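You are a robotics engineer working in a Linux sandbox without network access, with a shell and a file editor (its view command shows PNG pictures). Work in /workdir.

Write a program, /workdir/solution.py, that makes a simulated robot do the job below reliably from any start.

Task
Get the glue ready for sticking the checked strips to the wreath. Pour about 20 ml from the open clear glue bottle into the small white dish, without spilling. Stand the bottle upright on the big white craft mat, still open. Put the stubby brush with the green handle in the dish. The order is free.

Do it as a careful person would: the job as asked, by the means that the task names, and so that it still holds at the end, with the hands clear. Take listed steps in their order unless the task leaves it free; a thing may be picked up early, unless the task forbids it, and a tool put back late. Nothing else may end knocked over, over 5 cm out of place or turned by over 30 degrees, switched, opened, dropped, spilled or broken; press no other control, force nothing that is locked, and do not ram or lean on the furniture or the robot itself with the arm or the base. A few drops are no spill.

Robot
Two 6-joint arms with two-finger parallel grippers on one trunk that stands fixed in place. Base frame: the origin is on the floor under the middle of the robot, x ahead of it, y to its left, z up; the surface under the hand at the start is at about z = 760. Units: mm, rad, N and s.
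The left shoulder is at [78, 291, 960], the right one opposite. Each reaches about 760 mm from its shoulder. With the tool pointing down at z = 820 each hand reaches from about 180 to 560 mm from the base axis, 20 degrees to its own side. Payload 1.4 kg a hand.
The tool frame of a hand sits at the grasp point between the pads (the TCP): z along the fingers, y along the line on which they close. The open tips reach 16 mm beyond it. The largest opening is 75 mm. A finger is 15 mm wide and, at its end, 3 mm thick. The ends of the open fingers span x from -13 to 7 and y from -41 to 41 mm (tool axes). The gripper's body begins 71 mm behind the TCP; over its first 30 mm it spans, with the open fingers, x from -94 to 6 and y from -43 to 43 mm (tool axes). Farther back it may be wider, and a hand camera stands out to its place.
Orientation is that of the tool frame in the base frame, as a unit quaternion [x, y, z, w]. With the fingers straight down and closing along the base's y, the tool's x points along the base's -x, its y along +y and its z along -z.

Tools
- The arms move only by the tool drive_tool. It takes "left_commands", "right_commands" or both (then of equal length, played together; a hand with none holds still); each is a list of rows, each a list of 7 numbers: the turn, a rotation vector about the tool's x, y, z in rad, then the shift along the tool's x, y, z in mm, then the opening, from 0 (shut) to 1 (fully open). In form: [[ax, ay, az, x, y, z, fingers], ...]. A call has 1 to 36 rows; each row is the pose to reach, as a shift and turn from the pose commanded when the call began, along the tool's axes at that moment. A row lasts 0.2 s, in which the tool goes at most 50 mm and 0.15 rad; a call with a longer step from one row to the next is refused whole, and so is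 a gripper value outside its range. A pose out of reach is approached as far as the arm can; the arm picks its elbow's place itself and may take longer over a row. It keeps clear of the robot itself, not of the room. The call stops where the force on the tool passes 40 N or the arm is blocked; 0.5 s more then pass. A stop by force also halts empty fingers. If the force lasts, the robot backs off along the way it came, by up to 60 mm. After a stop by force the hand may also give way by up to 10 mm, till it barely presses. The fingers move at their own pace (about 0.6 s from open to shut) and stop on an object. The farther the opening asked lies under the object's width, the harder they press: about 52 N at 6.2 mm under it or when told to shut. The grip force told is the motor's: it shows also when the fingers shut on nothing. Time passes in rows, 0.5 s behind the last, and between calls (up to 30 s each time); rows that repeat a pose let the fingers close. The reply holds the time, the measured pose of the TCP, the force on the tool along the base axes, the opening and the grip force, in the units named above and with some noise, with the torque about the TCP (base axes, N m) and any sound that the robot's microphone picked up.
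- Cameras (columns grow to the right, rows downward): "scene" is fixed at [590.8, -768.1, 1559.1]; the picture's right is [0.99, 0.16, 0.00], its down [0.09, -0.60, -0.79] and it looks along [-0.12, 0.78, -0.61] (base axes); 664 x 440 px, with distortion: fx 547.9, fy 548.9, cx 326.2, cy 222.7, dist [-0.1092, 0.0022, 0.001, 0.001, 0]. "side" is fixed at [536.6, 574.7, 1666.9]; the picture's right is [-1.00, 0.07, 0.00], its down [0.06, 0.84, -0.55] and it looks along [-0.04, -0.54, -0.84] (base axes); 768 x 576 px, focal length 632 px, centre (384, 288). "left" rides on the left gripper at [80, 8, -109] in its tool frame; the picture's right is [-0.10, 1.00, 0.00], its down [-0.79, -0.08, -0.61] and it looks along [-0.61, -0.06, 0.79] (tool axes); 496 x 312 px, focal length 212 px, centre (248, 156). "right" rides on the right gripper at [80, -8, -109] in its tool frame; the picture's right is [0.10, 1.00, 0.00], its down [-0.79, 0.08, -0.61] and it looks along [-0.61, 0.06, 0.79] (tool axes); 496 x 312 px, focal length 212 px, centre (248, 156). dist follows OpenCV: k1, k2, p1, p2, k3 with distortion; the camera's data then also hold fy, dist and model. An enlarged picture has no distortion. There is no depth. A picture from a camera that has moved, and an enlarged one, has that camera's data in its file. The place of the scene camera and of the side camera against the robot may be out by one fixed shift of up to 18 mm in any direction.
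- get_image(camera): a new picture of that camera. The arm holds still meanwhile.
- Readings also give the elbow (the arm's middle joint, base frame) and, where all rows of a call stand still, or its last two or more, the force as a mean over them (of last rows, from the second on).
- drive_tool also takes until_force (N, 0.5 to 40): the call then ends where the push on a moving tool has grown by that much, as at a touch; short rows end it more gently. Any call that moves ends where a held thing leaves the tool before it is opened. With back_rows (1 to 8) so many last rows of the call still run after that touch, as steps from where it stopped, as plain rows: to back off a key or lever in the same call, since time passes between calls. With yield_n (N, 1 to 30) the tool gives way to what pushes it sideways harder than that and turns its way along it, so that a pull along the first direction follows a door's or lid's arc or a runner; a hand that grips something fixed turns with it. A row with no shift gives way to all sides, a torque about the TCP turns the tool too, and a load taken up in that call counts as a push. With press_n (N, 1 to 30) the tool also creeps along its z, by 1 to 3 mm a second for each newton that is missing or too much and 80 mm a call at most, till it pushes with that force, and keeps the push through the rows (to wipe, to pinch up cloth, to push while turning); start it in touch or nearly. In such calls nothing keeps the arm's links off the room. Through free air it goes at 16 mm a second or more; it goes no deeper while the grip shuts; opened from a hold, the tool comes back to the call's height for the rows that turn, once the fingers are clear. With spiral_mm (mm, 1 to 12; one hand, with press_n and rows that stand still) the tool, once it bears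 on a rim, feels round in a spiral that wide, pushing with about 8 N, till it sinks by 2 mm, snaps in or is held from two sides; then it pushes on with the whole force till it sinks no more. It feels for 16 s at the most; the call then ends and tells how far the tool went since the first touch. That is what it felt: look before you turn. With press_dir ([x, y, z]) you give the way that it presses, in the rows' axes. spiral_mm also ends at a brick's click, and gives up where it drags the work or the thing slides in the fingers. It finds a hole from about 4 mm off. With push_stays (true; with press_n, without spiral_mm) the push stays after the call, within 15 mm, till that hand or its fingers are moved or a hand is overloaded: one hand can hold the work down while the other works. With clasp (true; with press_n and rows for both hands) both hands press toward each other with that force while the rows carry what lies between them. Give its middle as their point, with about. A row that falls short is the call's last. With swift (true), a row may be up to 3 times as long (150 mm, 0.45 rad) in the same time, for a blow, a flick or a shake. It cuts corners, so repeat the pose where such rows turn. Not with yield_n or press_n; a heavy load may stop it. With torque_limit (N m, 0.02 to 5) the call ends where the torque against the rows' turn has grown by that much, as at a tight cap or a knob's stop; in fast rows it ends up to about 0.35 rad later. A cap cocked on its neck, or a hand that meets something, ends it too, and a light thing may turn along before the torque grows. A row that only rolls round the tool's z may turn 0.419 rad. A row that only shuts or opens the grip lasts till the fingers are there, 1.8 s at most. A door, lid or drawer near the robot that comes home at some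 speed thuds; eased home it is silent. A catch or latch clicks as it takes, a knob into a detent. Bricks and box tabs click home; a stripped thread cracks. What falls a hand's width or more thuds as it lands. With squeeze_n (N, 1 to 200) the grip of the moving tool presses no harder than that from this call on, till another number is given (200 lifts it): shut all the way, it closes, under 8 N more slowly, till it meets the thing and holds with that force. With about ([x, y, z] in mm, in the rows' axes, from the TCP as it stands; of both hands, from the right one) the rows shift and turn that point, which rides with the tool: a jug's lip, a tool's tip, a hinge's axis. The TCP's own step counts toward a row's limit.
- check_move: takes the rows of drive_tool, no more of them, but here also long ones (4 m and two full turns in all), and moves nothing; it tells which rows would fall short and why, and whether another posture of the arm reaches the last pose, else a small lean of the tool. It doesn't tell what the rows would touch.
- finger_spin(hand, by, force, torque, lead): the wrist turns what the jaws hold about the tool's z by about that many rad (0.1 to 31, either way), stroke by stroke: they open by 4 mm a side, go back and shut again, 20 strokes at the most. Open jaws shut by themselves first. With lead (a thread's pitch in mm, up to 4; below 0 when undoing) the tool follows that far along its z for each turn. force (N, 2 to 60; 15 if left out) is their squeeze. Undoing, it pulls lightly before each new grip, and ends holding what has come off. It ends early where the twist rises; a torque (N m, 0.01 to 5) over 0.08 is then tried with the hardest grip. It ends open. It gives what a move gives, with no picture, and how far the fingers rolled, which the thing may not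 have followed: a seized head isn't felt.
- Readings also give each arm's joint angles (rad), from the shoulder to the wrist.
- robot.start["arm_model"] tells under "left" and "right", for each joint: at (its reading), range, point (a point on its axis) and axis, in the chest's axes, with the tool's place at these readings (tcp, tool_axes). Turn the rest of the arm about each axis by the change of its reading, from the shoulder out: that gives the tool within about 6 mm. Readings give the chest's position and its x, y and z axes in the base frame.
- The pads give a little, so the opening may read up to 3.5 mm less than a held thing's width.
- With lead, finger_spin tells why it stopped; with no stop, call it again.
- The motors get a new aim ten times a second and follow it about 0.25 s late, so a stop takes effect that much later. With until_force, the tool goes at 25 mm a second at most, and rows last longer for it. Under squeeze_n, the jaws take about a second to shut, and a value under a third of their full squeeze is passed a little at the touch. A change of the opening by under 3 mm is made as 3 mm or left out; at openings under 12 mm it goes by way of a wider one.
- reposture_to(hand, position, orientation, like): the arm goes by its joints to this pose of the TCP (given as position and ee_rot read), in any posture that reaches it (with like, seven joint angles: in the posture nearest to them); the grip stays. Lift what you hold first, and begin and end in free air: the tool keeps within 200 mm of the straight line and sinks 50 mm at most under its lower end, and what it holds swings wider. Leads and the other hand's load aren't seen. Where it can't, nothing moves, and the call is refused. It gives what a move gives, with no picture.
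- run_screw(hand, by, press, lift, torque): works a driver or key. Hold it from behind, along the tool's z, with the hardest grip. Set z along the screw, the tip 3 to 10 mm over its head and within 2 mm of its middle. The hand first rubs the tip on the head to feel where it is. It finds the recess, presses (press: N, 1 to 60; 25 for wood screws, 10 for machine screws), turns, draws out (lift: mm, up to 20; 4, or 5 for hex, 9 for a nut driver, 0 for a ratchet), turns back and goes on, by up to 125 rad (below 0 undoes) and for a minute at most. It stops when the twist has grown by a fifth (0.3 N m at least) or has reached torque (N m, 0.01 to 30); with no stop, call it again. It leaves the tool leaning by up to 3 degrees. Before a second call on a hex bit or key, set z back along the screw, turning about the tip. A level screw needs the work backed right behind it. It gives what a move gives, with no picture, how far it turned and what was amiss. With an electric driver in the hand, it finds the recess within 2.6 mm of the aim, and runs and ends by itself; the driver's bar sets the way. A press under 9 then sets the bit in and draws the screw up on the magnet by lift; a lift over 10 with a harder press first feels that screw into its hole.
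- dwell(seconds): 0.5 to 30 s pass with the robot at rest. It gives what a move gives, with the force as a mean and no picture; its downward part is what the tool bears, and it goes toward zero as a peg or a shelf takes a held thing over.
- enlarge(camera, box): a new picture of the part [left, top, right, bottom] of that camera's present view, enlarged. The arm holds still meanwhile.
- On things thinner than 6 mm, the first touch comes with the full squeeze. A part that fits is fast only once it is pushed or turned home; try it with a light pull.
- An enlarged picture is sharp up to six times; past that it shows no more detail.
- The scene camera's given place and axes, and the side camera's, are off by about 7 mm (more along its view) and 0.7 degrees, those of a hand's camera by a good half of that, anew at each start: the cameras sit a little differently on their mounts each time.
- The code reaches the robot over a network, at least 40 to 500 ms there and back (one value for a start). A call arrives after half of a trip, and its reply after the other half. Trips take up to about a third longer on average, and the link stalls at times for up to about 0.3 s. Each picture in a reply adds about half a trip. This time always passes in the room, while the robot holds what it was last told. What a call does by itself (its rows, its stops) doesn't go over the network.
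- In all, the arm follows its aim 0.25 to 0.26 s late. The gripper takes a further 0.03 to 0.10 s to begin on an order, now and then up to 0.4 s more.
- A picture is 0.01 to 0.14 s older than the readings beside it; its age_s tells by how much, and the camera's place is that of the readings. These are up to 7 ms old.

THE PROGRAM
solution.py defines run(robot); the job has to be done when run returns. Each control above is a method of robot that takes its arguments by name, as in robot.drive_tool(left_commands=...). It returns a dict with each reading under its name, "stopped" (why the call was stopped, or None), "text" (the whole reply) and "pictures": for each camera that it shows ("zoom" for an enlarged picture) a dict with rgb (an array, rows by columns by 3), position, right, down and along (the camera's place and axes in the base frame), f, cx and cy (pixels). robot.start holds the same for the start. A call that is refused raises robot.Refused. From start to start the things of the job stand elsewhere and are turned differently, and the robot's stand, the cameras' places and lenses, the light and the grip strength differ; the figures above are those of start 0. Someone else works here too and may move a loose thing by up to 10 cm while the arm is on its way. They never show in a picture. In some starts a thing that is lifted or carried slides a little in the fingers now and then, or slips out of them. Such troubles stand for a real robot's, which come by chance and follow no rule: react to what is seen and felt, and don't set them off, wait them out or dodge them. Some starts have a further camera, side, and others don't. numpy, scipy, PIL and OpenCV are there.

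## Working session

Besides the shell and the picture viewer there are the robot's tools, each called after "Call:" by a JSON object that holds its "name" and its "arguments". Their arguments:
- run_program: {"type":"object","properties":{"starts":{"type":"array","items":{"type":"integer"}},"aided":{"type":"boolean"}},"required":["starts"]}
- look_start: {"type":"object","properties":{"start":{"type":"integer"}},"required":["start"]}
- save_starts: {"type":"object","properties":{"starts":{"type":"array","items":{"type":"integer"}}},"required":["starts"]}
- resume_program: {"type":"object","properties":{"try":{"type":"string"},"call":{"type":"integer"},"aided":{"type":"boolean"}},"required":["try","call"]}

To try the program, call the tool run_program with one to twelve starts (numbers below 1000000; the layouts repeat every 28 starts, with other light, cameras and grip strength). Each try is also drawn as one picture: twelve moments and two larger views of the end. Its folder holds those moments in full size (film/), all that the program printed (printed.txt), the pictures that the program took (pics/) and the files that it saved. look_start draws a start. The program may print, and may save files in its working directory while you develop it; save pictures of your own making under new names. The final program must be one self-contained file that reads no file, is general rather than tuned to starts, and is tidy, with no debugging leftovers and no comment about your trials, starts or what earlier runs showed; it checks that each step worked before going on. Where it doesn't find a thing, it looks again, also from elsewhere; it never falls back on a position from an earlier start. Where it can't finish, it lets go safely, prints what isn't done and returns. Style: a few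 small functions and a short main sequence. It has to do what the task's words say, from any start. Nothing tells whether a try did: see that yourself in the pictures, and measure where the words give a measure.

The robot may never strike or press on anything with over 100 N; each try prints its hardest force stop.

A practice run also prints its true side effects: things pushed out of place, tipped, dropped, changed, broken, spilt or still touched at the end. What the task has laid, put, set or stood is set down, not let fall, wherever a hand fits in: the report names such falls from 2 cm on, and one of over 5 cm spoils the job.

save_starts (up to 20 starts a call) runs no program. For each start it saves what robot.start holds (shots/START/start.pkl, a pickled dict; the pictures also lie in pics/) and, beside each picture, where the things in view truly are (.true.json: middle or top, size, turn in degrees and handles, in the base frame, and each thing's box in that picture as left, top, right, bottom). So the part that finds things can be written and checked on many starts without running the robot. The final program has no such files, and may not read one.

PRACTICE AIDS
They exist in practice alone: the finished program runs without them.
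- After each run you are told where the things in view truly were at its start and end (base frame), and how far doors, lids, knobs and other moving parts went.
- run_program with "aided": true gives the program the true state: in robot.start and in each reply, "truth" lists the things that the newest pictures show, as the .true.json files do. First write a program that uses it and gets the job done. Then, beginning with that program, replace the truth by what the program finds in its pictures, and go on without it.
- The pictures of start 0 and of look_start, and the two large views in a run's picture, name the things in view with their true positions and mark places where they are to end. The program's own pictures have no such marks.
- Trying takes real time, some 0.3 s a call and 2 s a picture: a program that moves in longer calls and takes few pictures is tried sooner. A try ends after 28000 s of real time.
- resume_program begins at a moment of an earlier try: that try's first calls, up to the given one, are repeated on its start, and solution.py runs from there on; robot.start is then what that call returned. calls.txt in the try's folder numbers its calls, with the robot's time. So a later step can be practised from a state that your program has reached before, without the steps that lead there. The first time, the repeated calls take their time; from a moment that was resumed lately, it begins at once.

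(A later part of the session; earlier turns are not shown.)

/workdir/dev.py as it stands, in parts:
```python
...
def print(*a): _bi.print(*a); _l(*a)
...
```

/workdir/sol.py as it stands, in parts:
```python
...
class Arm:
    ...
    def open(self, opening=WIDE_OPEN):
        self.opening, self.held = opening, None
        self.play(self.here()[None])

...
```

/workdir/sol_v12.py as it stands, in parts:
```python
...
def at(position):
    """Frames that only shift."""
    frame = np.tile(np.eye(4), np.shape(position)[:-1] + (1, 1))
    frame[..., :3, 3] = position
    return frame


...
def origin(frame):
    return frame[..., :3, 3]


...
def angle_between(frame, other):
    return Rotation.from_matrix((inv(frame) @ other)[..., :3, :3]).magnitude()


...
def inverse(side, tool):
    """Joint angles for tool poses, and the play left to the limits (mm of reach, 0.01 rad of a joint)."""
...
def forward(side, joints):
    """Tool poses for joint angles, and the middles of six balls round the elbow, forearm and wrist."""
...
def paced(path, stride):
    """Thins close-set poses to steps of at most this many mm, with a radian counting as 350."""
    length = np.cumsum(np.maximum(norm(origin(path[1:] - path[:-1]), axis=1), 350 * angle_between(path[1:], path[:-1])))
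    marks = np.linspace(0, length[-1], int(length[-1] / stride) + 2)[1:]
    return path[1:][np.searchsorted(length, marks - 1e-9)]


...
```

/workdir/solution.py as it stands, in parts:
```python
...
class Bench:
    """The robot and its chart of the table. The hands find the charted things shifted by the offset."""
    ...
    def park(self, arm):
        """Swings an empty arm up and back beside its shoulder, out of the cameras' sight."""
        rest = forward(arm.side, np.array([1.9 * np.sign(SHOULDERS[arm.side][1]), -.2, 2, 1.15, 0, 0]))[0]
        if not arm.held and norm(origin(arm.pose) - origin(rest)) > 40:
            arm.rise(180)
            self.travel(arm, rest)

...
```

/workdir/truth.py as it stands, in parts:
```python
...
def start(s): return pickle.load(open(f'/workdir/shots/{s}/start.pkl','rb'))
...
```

View /workdir/runs/041_start417/film.png

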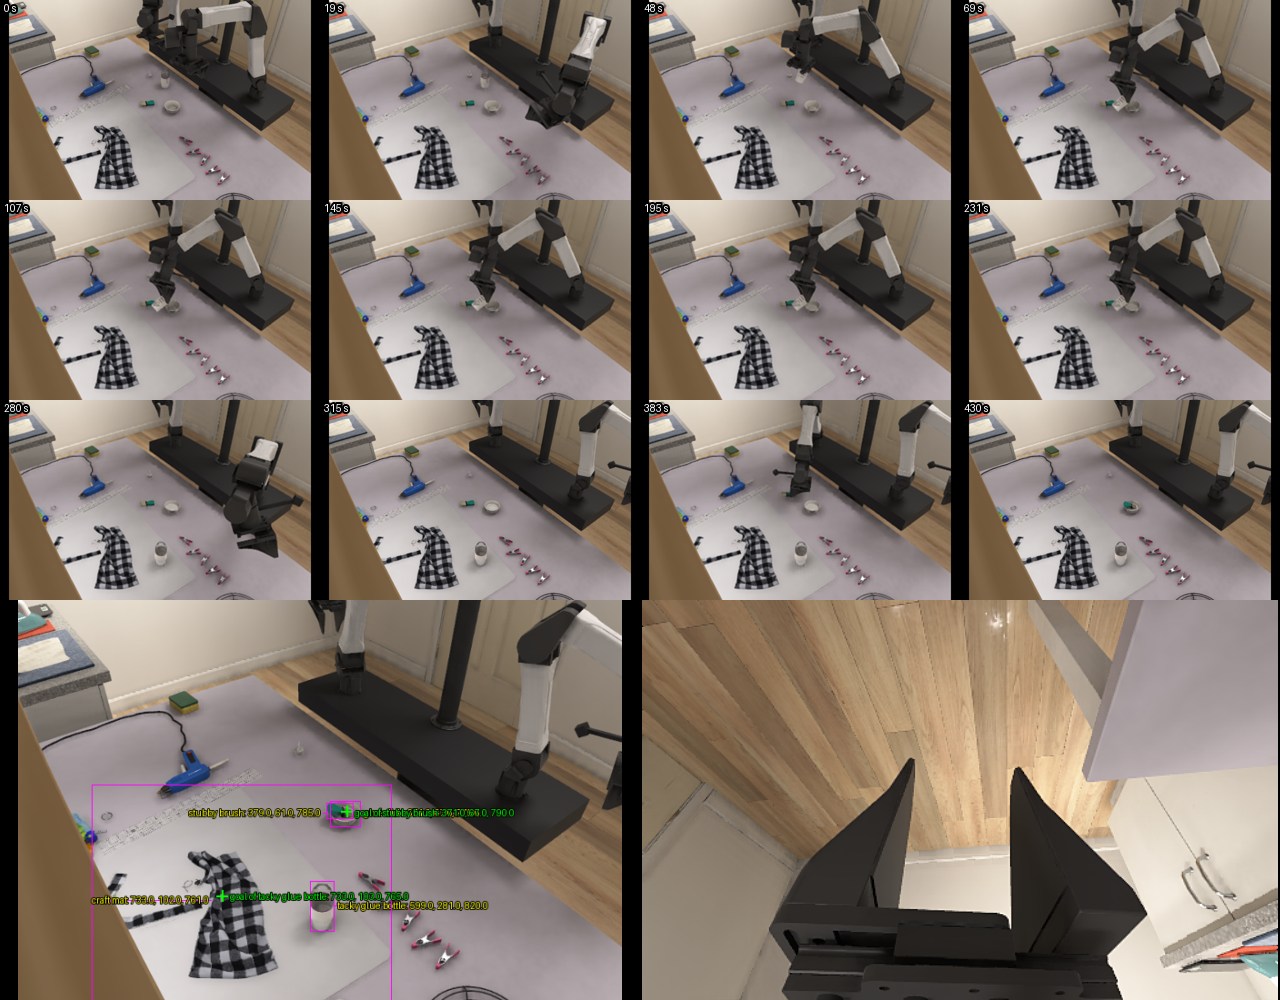

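```bash
cd /workdir && cp sol_v12.py solution.py && cat >> solution.py <<'EOF'


def run(robot):
    print(robot.start['text'])
    pic = robot.get_image(camera='left')['pictures']['left']
    pr = robot.get_image(camera='right')['pictures']['right']
    robot.start['pictures'] = {'left': pic, 'right': pr}
    bench = Bench(robot)
    arm = bench.arms[0]
    drive = robot.drive_tool
    def loud(**k):
        r = drive(**k)
        print('ROWS', len(k['left_commands']), np.round(k['left_commands'][0], 2), np.round(k['left_commands'][-1], 2))
        print(r['text'][:900])
        return r
    robot.drive_tool = loud
    for _ in range(2):
        try:
            bench.park(arm)
            break
        except Trouble as t:
            print('T', t)
    print(robot.dwell(seconds=1)['text'][:900])
EOF
```

```text
(no output)
```

Call:
{"name": "resume_program", "arguments": {"try": "041_start417", "call": 80}}

```text
start 417: the program ran to its end; ended at 290 s after 5 calls; force stops 0; side effects: none; picture: runs/042_start417/film.png
truly, at the start (base frame, mm): tacky glue bottle middle [283.0, -106.0, 818.0], turned -169.0 degrees; glue dish middle [371.0, 67.0, 775.0], turned -139.0 degrees; craft mat middle [733.0, 102.0, 761.0], turned -90.0 degrees; stubby brush middle [448.0, -34.0, 767.0], turned -25.0 degrees; glue bottle cap middle [300.0, -230.0, 779.0], turned -90.0 degrees; spring clamp middle [443.0, 255.0, 765.0], turned -75.0 degrees; fifth clamp jaw middle [455.0, 262.0, 765.0], turned to -0.0 degrees (shut 0.0, open 34.0); spring clamp middle [463.0, 320.0, 765.0], turned -24.0 degrees; fourth clamp jaw middle [465.0, 333.0, 765.0], turned to -0.0 degrees (shut 0.0, open 34.0); glue stick middle [523.0, -298.0, 774.0], slid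 to 0.0 (shut 0.0, open 60.0); spring clamp middle [456.0, 373.0, 765.0], turned 22.0 degrees; third clamp jaw middle [448.0, 384.0, 765.0], turned to -0.0 degrees (shut 0.0, open 34.0); spring clamp middle [462.0, 429.0, 765.0], turned -12.0 degrees; second clamp jaw middle [462.0, 443.0, 765.0], turned to -0.0 degrees (shut 0.0, open 34.0); glue gun middle [636.0, -332.0, 774.0], turned 6.0 degrees; glue gun switch middle [574.0, -377.0, 789.0], slid to -0.0 (shut 0.0, open 6.0)
truly, at the end (base frame, mm): tacky glue bottle middle [599.0, 281.0, 820.0], turned 10.0 degrees; glue dish middle [371.0, 67.0, 775.0], turned -139.0 degrees; craft mat middle [733.0, 102.0, 761.0], turned -90.0 degrees; stubby brush middle [448.0, -34.0, 767.0], turned -25.0 degrees
truly, parts that move: fifth clamp jaw turns from 0 (shut) to 34 (open) degrees: -0 at the start, -0 to -0 on the way, -0 at the end; fourth clamp jaw turns from 0 (shut) to 34 (open) degrees: -0 at the start, -0 to -0 on the way, -0 at the end; glue stick slides from 0 (shut) to 60 (open) mm: 0 at the start, 0 to 0 on the way, 0 at the end; third clamp jaw turns from 0 (shut) to 34 (open) degrees: -0 at the start, -0 to -0 on the way, -0 at the end; second clamp jaw turns from 0 (shut) to 34 (open) degrees: -0 at the start, -0 to -0 on the way, -0 at the end; glue gun switch slides from 0 (shut) to 6 (open) mm: -0 at the start, -0 to -0 on the way, -0 at the end; glue gun trigger turns from 0 (shut) to 17 (open) degrees: -0 at the start, -0 to -0 on the way, -0 at the end; first clamp jaw turns from 0 (shut) to 34 (open) degrees: -0 at the start, -0 to -0 on the way, -0 at the end
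110.7, 676.0, 1048.7]
left_ee_rot: [-0.282, 0.94, 0.188, -0.045]
left_ft_force: [3.3, 6.1, 4.3]
left_ft_torque: [-0.04, 0.05, 0.01]
left_gripper_width: 74.9
left_grip_force: 0.0
left_joint angles: [-1.237, 0.318, 0.0, 1.236, 1.326, 1.862, -0.693]
left_elbow: [94.0, 397.1, 1211.0]
right_position: [-11.5, -510.8, 976.1]
right_ee_rot: [0.811, 0.577, -0.078, 0.058]
right_ft_force: [0.4, -0.6, -1.1]
right_ft_torque: [-0.04, 0.0, -0.08]
right_gripper_width: 74.9
right_grip_force: 0.0
right_joint angles: [-1.901, -0.202, 0.0, 2.007, 1.143, 1.569, 0.003]
right_elbow: [71.1, -269.1, 1219.0]
left joints allow a turn about the tool's z of: [1.396, -2.793]
chest position: [-0.0, -0.1, 960.0]
chest axes: [[1.0, 0.0, 0.0], [0.0, 1.0, 0.0], [0.0, 0.0, 1.0]]
ROWS 14 [ 1.000e-02 -3.000e-02 -7.000e-02  3.300e-01 -3.970e+00  1.031e+01
  1.000e+00] [ 1.9000e-01  1.1000e-01 -1.3200e+00  1.9469e+02 -9.1790e+01  3.5170e+01
  1.0000e+00]
time: 288.3
left_position: [-10.7, 511.6, 974.7]
left_ee_rot: [0.809, -0.58, -0.078, -0.062]
left_ft_force: [0.6, 6.2, 2.6]
left_ft_torque: [0.05, 0.05, 0.0]
left_gripper_width: 74.9
left_grip_force: 0.1
left_joint angles: [-1.901, -0.206, 0.0, 2.014, 1.133, 1.56, -0.002]
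left_elbow: [71.0, 267.9, 1217.9]
right_position: [-11.6, -510.8, 976.1]
right_ee_rot: [0.811, 0.577, -0.078, 0.058]
right_ft_force: [-0.4, -0.7, -0.2]
right_ft_torque: [-0.02, -0.02, -0.03]
right_gripper_width: 74.9
right_grip_force: 0.1
right_joint angles: [-1.901, -0.202, 0.0, 2.007, 1.143, 1.569, 0.003]
right_elbow: [71.1, -269.1, 1219.0]
left joints allow a turn about the tool's z of: [2.269, -2.094]
chest position: [-0.0, -0.1, 960.0]
chest axes: [[1.0, 0.0, 0.0], [0.0, 1.0, 0.0], [0.0, 0.0, 1.0]]
time: 290.1
left_position: [-10.8, 511.5, 974.6]
left_ee_rot: [0.809, -0.58, -0.078, -0.062]
left_ft_force: [0.6, 2.6, 1.2]
left_mean force: [0.0, 3.15, 1.28]
left_ft_torque: [0.02, 0.07, -0.02]
left_gripper_width: 74.9
left_grip_force: 0.1
left_joint angles: [-1.901, -0.204, 0.0, 2.014, 1.134, 1.56, -0.002]
left_elbow: [71.0, 267.9, 1217.9]
right_position: [-11.5, -510.8, 976.1]
right_ee_rot: [0.811, 0.577, -0.078, 0.058]
right_ft_force: [-0.4, -1.0, 0.8]
right_mean force: [-0.09, -0.34, 0.03]
right_ft_torque: [0.02, 0.0, -0.02]
right_gripper_width: 74.9
right_grip_force: 0.1
right_joint angles: [-1.901, -0.202, 0.0, 2.007, 1.143, 1.569, 0.003]
right_elbow: [71.1, -269.1, 1219.0]
chest position: [-0.0, -0.1, 960.0]
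chest axes: [[1.0, 0.0, 0.0], [0.0, 1.0, 0.0], [0.0, 0.0, 1.0]]
```

```bash
cd /workdir && cp sol_v12.py solution.py
```

```text
(no output)
```

```bash
cd /workdir && head -c 4500 runs/042_start417/printed.txt; cat runs/042_start417/calls.txt | tail -8; cmp solution.py runs/041_start417/solution.py && echo same
```

```text
time: 280.0
left_position: [428.9, 587.3, 1045.9]
left_ee_rot: [0.347, 0.901, 0.241, -0.099]
left_ft_force: [7.3, 3.7, 1.1]
left_ft_torque: [0.25, -0.5, -0.02]
left_gripper_width: 74.9
left_grip_force: 0.1
left_joint angles: [-0.417, 0.682, 0.0, 0.799, 1.442, 2.053, -1.206]
left_elbow: [230.0, 374.9, 1164.9]
left hand out of reach, approached as far as the arm can: row 13 (row 13: joint 4 at its end (1 is at the shoulder); short by 8.0 mm and 0.035 rad)
right_position: [-11.5, -510.8, 976.1]
right_ee_rot: [0.811, 0.577, -0.078, 0.058]
right_ft_force: [0.7, -0.1, -0.4]
right_ft_torque: [-0.04, 0.0, -0.03]
right_gripper_width: 74.9
right_grip_force: 0.1
right_joint angles: [-1.901, -0.202, 0.0, 2.007, 1.141, 1.569, 0.003]
right_elbow: [71.1, -269.1, 1219.0]
left joints allow a turn about the tool's z of: [0.698, 0.0]
chest position: [-0.0, -0.1, 960.0]
chest axes: [[1.0, 0.0001, 0.0], [-0.0001, 1.0, 0.0], [0.0, 0.0, 1.0]]
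ROWS 13 [ 2.000e-02  0.000e+00 -1.000e-01  2.614e+01 -1.690e+00  1.035e+01
  1.000e+00] [ 1.7000e-01  1.1000e-01 -1.3000e+00  2.6878e+02 -1.4398e+02  6.5710e+01
  1.0000e+00]
time: 284.6
left_position: [110.7, 676.0, 1048.7]
left_ee_rot: [-0.282, 0.94, 0.188, -0.045]
left_ft_force: [3.3, 6.1, 4.3]
left_ft_torque: [-0.04, 0.05, 0.01]
left_gripper_width: 74.9
left_grip_force: 0.0
left_joint angles: [-1.237, 0.318, 0.0, 1.236, 1.326, 1.862, -0.693]
left_elbow: [94.0, 397.1, 1211.0]
right_position: [-11.5, -510.8, 976.1]
right_ee_rot: [0.811, 0.577, -0.078, 0.058]
right_ft_force: [0.4, -0.6, -1.1]
right_ft_torque: [-0.04, 0.0, -0.08]
right_gripper_width: 74.9
right_grip_force: 0.0
right_joint angles: [-1.901, -0.202, 0.0, 2.007, 1.143, 1.569, 0.003]
right_elbow: [71.1, -269.1, 1219.0]
left joints allow a turn about the tool's z of: [1.396, -2.793]
chest position: [-0.0, -0.1, 960.0]
chest axes: [[1.0, 0.0, 0.0], [0.0, 1.0, 0.0], [0.0, 0.0, 1.0]]
ROWS 14 [ 1.000e-02 -3.000e-02 -7.000e-02  3.300e-01 -3.970e+00  1.031e+01
  1.000e+00] [ 1.9000e-01  1.1000e-01 -1.3200e+00  1.9469e+02 -9.1790e+01  3.5170e+01
  1.0000e+00]
time: 288.3
left_position: [-10.7, 511.6, 974.7]
left_ee_rot: [0.809, -0.58, -0.078, -0.062]
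left_ft_force: [0.6, 6.2, 2.6]
left_ft_torque: [0.05, 0.05, 0.0]
left_gripper_width: 74.9
left_grip_force: 0.1
left_joint angles: [-1.901, -0.206, 0.0, 2.014, 1.133, 1.56, -0.002]
left_elbow: [71.0, 267.9, 1217.9]
right_position: [-11.6, -510.8, 976.1]
right_ee_rot: [0.811, 0.577, -0.078, 0.058]
right_ft_force: [-0.4, -0.7, -0.2]
right_ft_torque: [-0.02, -0.02, -0.03]
right_gripper_width: 74.9
right_grip_force: 0.1
right_joint angles: [-1.901, -0.202, 0.0, 2.007, 1.143, 1.569, 0.003]
right_elbow: [71.1, -269.1, 1219.0]
left joints allow a turn about the tool's z of: [2.269, -2.094]
chest position: [-0.0, -0.1, 960.0]
chest axes: [[1.0, 0.0, 0.0], [0.0, 1.0, 0.0], [0.0, 0.0, 1.0]]
time: 290.1
left_position: [-10.8, 511.5, 974.6]
left_ee_rot: [0.809, -0.58, -0.078, -0.062]
left_ft_force: [0.6, 2.6, 1.2]
left_mean force: [0.0, 3.15, 1.28]
left_ft_torque: [0.02, 0.07, -0.02]
left_gripper_width: 74.9
left_grip_force: 0.1
left_joint angles: [-1.901, -0.204, 0.0, 2.014, 1.134, 1.56, -0.002]
left_elbow: [71.0, 267.9, 1217.9]
right_position: [-11.5, -510.8, 976.1]
right_ee_rot: [0.811, 0.577, -0.078, 0.058]
right_ft_force: [-0.4, -1.0, 0.8]
right_mean force: [-0.09, -0.34, 0.03]
right_ft_torque: [0.02, 0.0, -0.02]
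right_gripper_width: 74.9
right_grip_force: 0.1
right_joint angles: [-1.901, -0.202, 0.0, 2.007, 1.143, 1.569, 0.003]
right_elbow: [71.1, -269.1, 1219.0]
chest position: [-0.0, -0.1, 960.0]
chest axes: [[1.0, 0.0, 0.0], [0.0, 1.0, 0.0], [0.0, 0.0, 1.0]]
78 274.5 s drive_tool
79 274.9 s get_image
80 280.0 s drive_tool
81 280.3 s get_image
82 280.8 s get_image
83 284.6 s drive_tool
84 288.3 s drive_tool
85 290.1 s dwell
same
```

```bash
cd /workdir && python3 - <<'EOF'
from PIL import Image, ImageDraw
def sheet(items,out,w=480,h=310,cols=4):
    im=Image.new('RGB',(w*cols,h*((len(items)+cols-1)//cols)))
    for i,p in enumerate(items):
        a=Image.open(p).convert('RGB').resize((w,h)); ImageDraw.Draw(a).text((4,4),p[9:],fill='red'); im.paste(a,(w*(i%cols),h*(i//cols)))
    im.save(out)
a='runs/041_start418/pics/';b='runs/041_start416/pics/'
sheet([a+n+'.png' for n in ('124_scene','126_right','128_right','139_scene')]+[b+n+'.png' for n in ('102_left','104_scene','105_side','108_scene','113_left','117_left','121_scene','135_scene')],'v/b.png')
EOF
```

```text
(no output)
```

View /workdir/v/b.png

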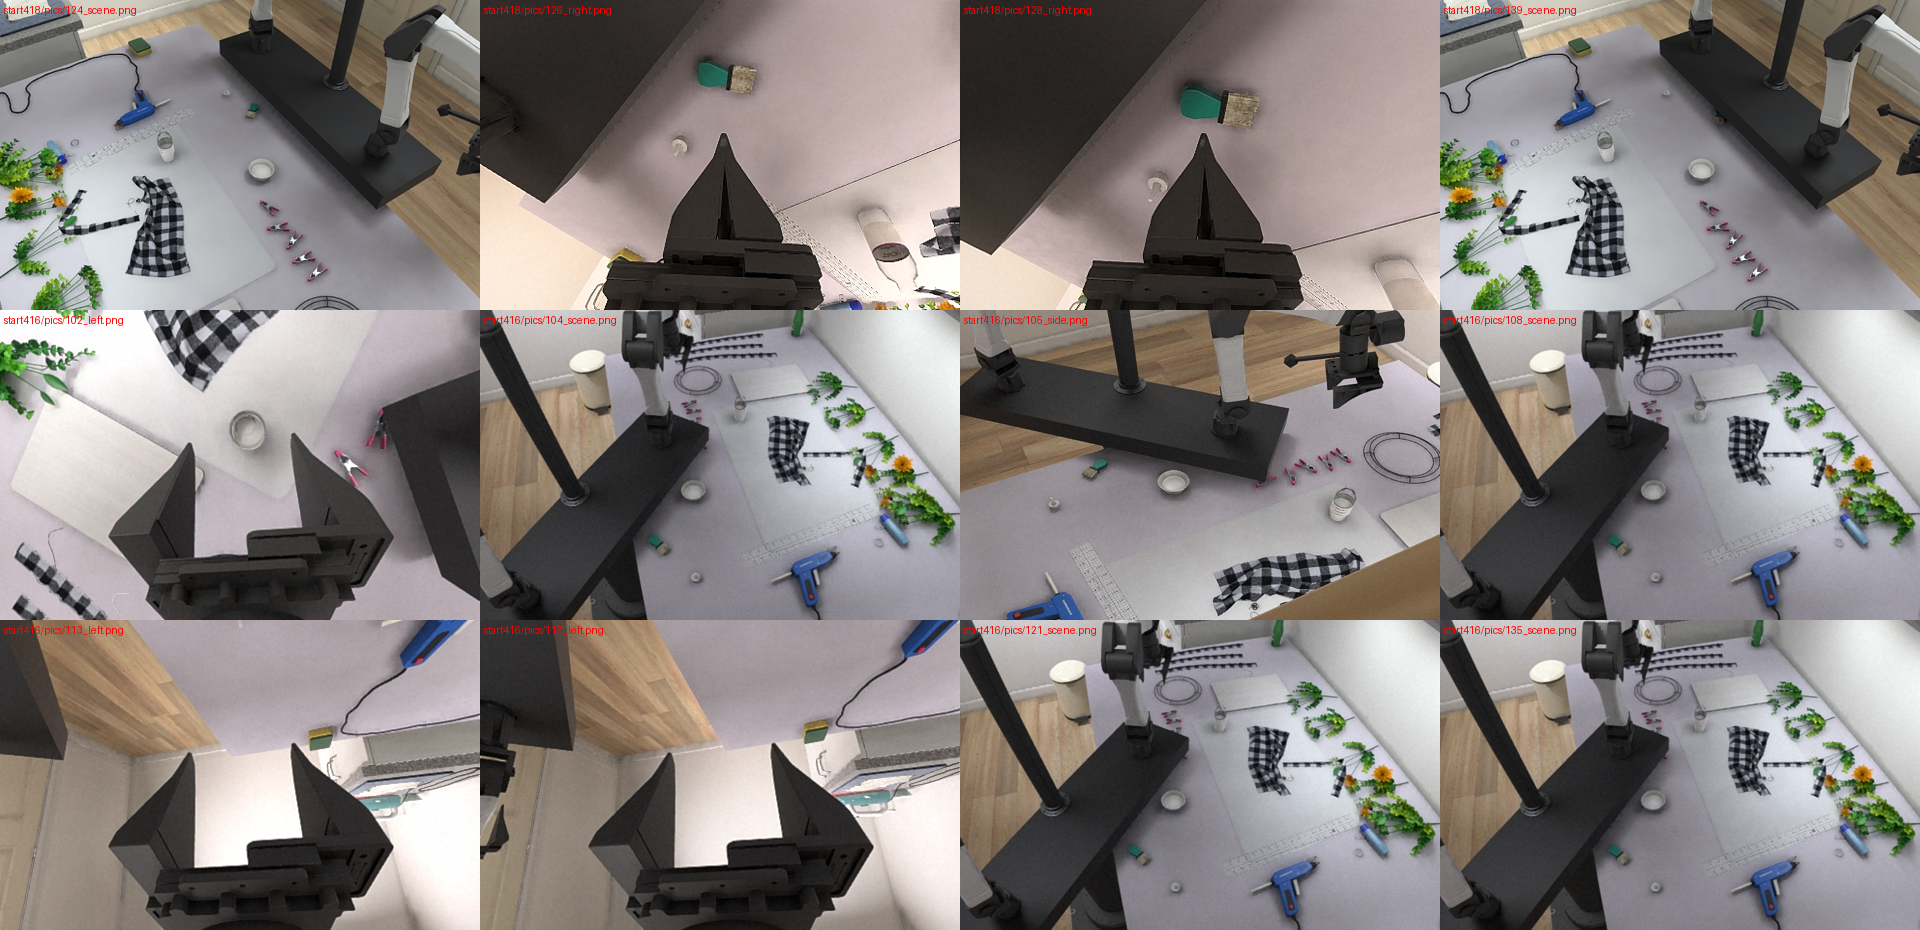

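```bash
cd /workdir && cat > rec.py <<'EOF'
import json, numpy as np
from sol_v12 import *
j=json.load(open('runs/041_start417/pics/103_left.json'))
j0=json.load(open('runs/042_start417/pics/'+sorted(f for f in __import__('os').listdir('runs/042_start417/pics') if f.endswith('left.json'))[-1]))
def cam(j):
    T=np.eye(4); T[:3,0]=j['right'];T[:3,1]=j['down'];T[:3,2]=j['along'];T[:3,3]=j['position'];return T
p80=at([428.9,587.3,1045.9]); p80[:3,:3]=Rotation.from_quat([0.347,0.901,0.241,-0.099]).as_matrix()
p79=cam(j)@inv(cam(j0))@p80
u,_,v=np.linalg.svd(p79[:3,:3]);p79[:3,:3]=u@v
print(origin(p79), inverse('left',p79))
rest=forward('left',np.array([1.9,-.2,2,1.15,0,0]))[0]
share=np.linspace(0,1,241)[:,None,None]
bulges=np.random.default_rng(0).normal(size=(500,6))*np.linspace(0,.7,500)[:,None]
s,e=inverse('left',p79)[0],inverse('left',rest)[0]
ways=s+share*(e-s)+4*share*(1-share)*bulges
res=[]
for k in range(500):
    poses=paced(forward('left',ways[:,k])[0],36); parts=np.array_split(poses,len(poses)//25+1)
    res.append((norm(origin(parts[0][-1]-p80))+200*angle_between(parts[0][-1],p80),k,[len(p) for p in parts]))
res.sort(); print(res[:5])
k=res[0][1]; print(bulges[k], np.round(ways[::24,k],2))
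EOF
python3 rec.py; grep -n "" runs/041_start418/calls.txt | sed -n 100,120p
```

```text
[617.6914962  236.77656616 993.37155983] (array([-0.33223804,  0.99287192,  0.52487568,  1.33292625,  0.53867296,
        1.79559312]), np.float64(5.217557401471481))
[(np.float64(209.51109018865276), 209, [19, 19]), (np.float64(212.9304731095013), 305, [19, 19]), (np.float64(215.28143914692316), 98, [19, 19]), (np.float64(231.96829300788147), 92, [19, 19]), (np.float64(243.73546199309834), 168, [19, 19])]
[-0.2749666   0.23510986 -0.22542712 -0.22907182  0.26323278 -0.3407028 ] [[-0.33  0.99  0.52  1.33  0.54  1.8 ]
 [-0.21  0.96  0.59  1.23  0.58  1.49]
 [-0.06  0.9   0.68  1.15  0.6   1.22]
 [ 0.11  0.83  0.78  1.09  0.6   0.97]
 [ 0.3   0.74  0.9   1.04  0.58  0.75]
 [ 0.51  0.63  1.04  1.01  0.53  0.56]
 [ 0.74  0.5   1.19  1.    0.47  0.39]
 [ 1.    0.36  1.37  1.01  0.38  0.25]
 [ 1.28  0.19  1.56  1.04  0.28  0.14]
 [ 1.58  0.    1.77  1.09  0.15  0.06]
 [ 1.9  -0.2   2.    1.15  0.    0.  ]]
100:100 352.0 s get_image
101:101 354.1 s drive_tool
102:102 358.6 s drive_tool
103:103 363.0 s drive_tool
104:104 367.5 s drive_tool
105:105 371.8 s drive_tool
106:106 374.1 s drive_tool
107:107 376.8 s drive_tool
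108:108 382.3 s drive_tool
109:109 382.7 s get_image
110:110 391.7 s drive_tool
111:111 395.8 s drive_tool
112:112 396.1 s get_image
113:113 401.9 s drive_tool
114:114 402.2 s get_image
115:115 406.1 s drive_tool
116:116 406.4 s get_image
117:117 409.0 s drive_tool
118:118 414.9 s drive_tool
119:119 420.3 s drive_tool
120:120 421.9 s drive_tool
```

```bash
cd /workdir && cat >> rec.py <<'EOF'
res=[]
for k in range(500):
    poses=paced(forward('left',ways[:,k])[0],36)
    d=norm(origin(poses-p80),axis=1)+200*angle_between(poses,p80)
    res.append((round(d.min(),1),k,d.argmin()+1,len(poses)))
res.sort(); print(res[:5])
k=res[0][1]; poses=paced(forward('left',ways[:,k])[0],36)
print(np.round(inverse('left',poses[8:20])[0],2)); print(inverse('left',p80))
EOF
python3 rec.py | tail -16; cmp solution.py runs/041_start423/solution.py && echo "solution.py is the tested version"; grep -n "#" solution.py | cut -c1-140
```

```text
 [ 1.9  -0.2   2.    1.15  0.    0.  ]]
[(np.float64(35.7), 40, np.int64(12), 38), (np.float64(37.2), 66, np.int64(12), 39), (np.float64(38.5), 59, np.int64(12), 39), (np.float64(39.5), 87, np.int64(12), 38), (np.float64(44.6), 152, np.int64(13), 38)]
[[0.23 0.71 0.9  1.27 0.49 1.39]
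 [0.3  0.67 0.94 1.26 0.48 1.34]
 [0.36 0.64 0.98 1.26 0.47 1.3 ]
 [0.42 0.61 1.02 1.25 0.46 1.25]
 [0.49 0.57 1.07 1.25 0.45 1.2 ]
 [0.54 0.54 1.1  1.24 0.43 1.16]
 [0.6  0.51 1.14 1.24 0.42 1.11]
 [0.66 0.48 1.18 1.23 0.41 1.07]
 [0.73 0.45 1.22 1.23 0.4  1.01]
 [0.78 0.42 1.26 1.22 0.39 0.97]
 [0.84 0.39 1.3  1.22 0.37 0.92]
 [0.9  0.35 1.34 1.21 0.36 0.87]]
(array([0.41616694, 0.68050184, 0.80168221, 1.43955916, 0.4830901 ,
       1.20577374]), np.float64(9.644083929029822))
solution.py is the tested version
31:# ---------------------------------------------------------------- frames and kinematics
147:# ---------------------------------------------------------------- pictures
398:# ---------------------------------------------------------------- the arms and what they have seen
710:# ---------------------------------------------------------------- the bottle
935:# ---------------------------------------------------------------- the brush
1081:# ---------------------------------------------------------------- the job
```

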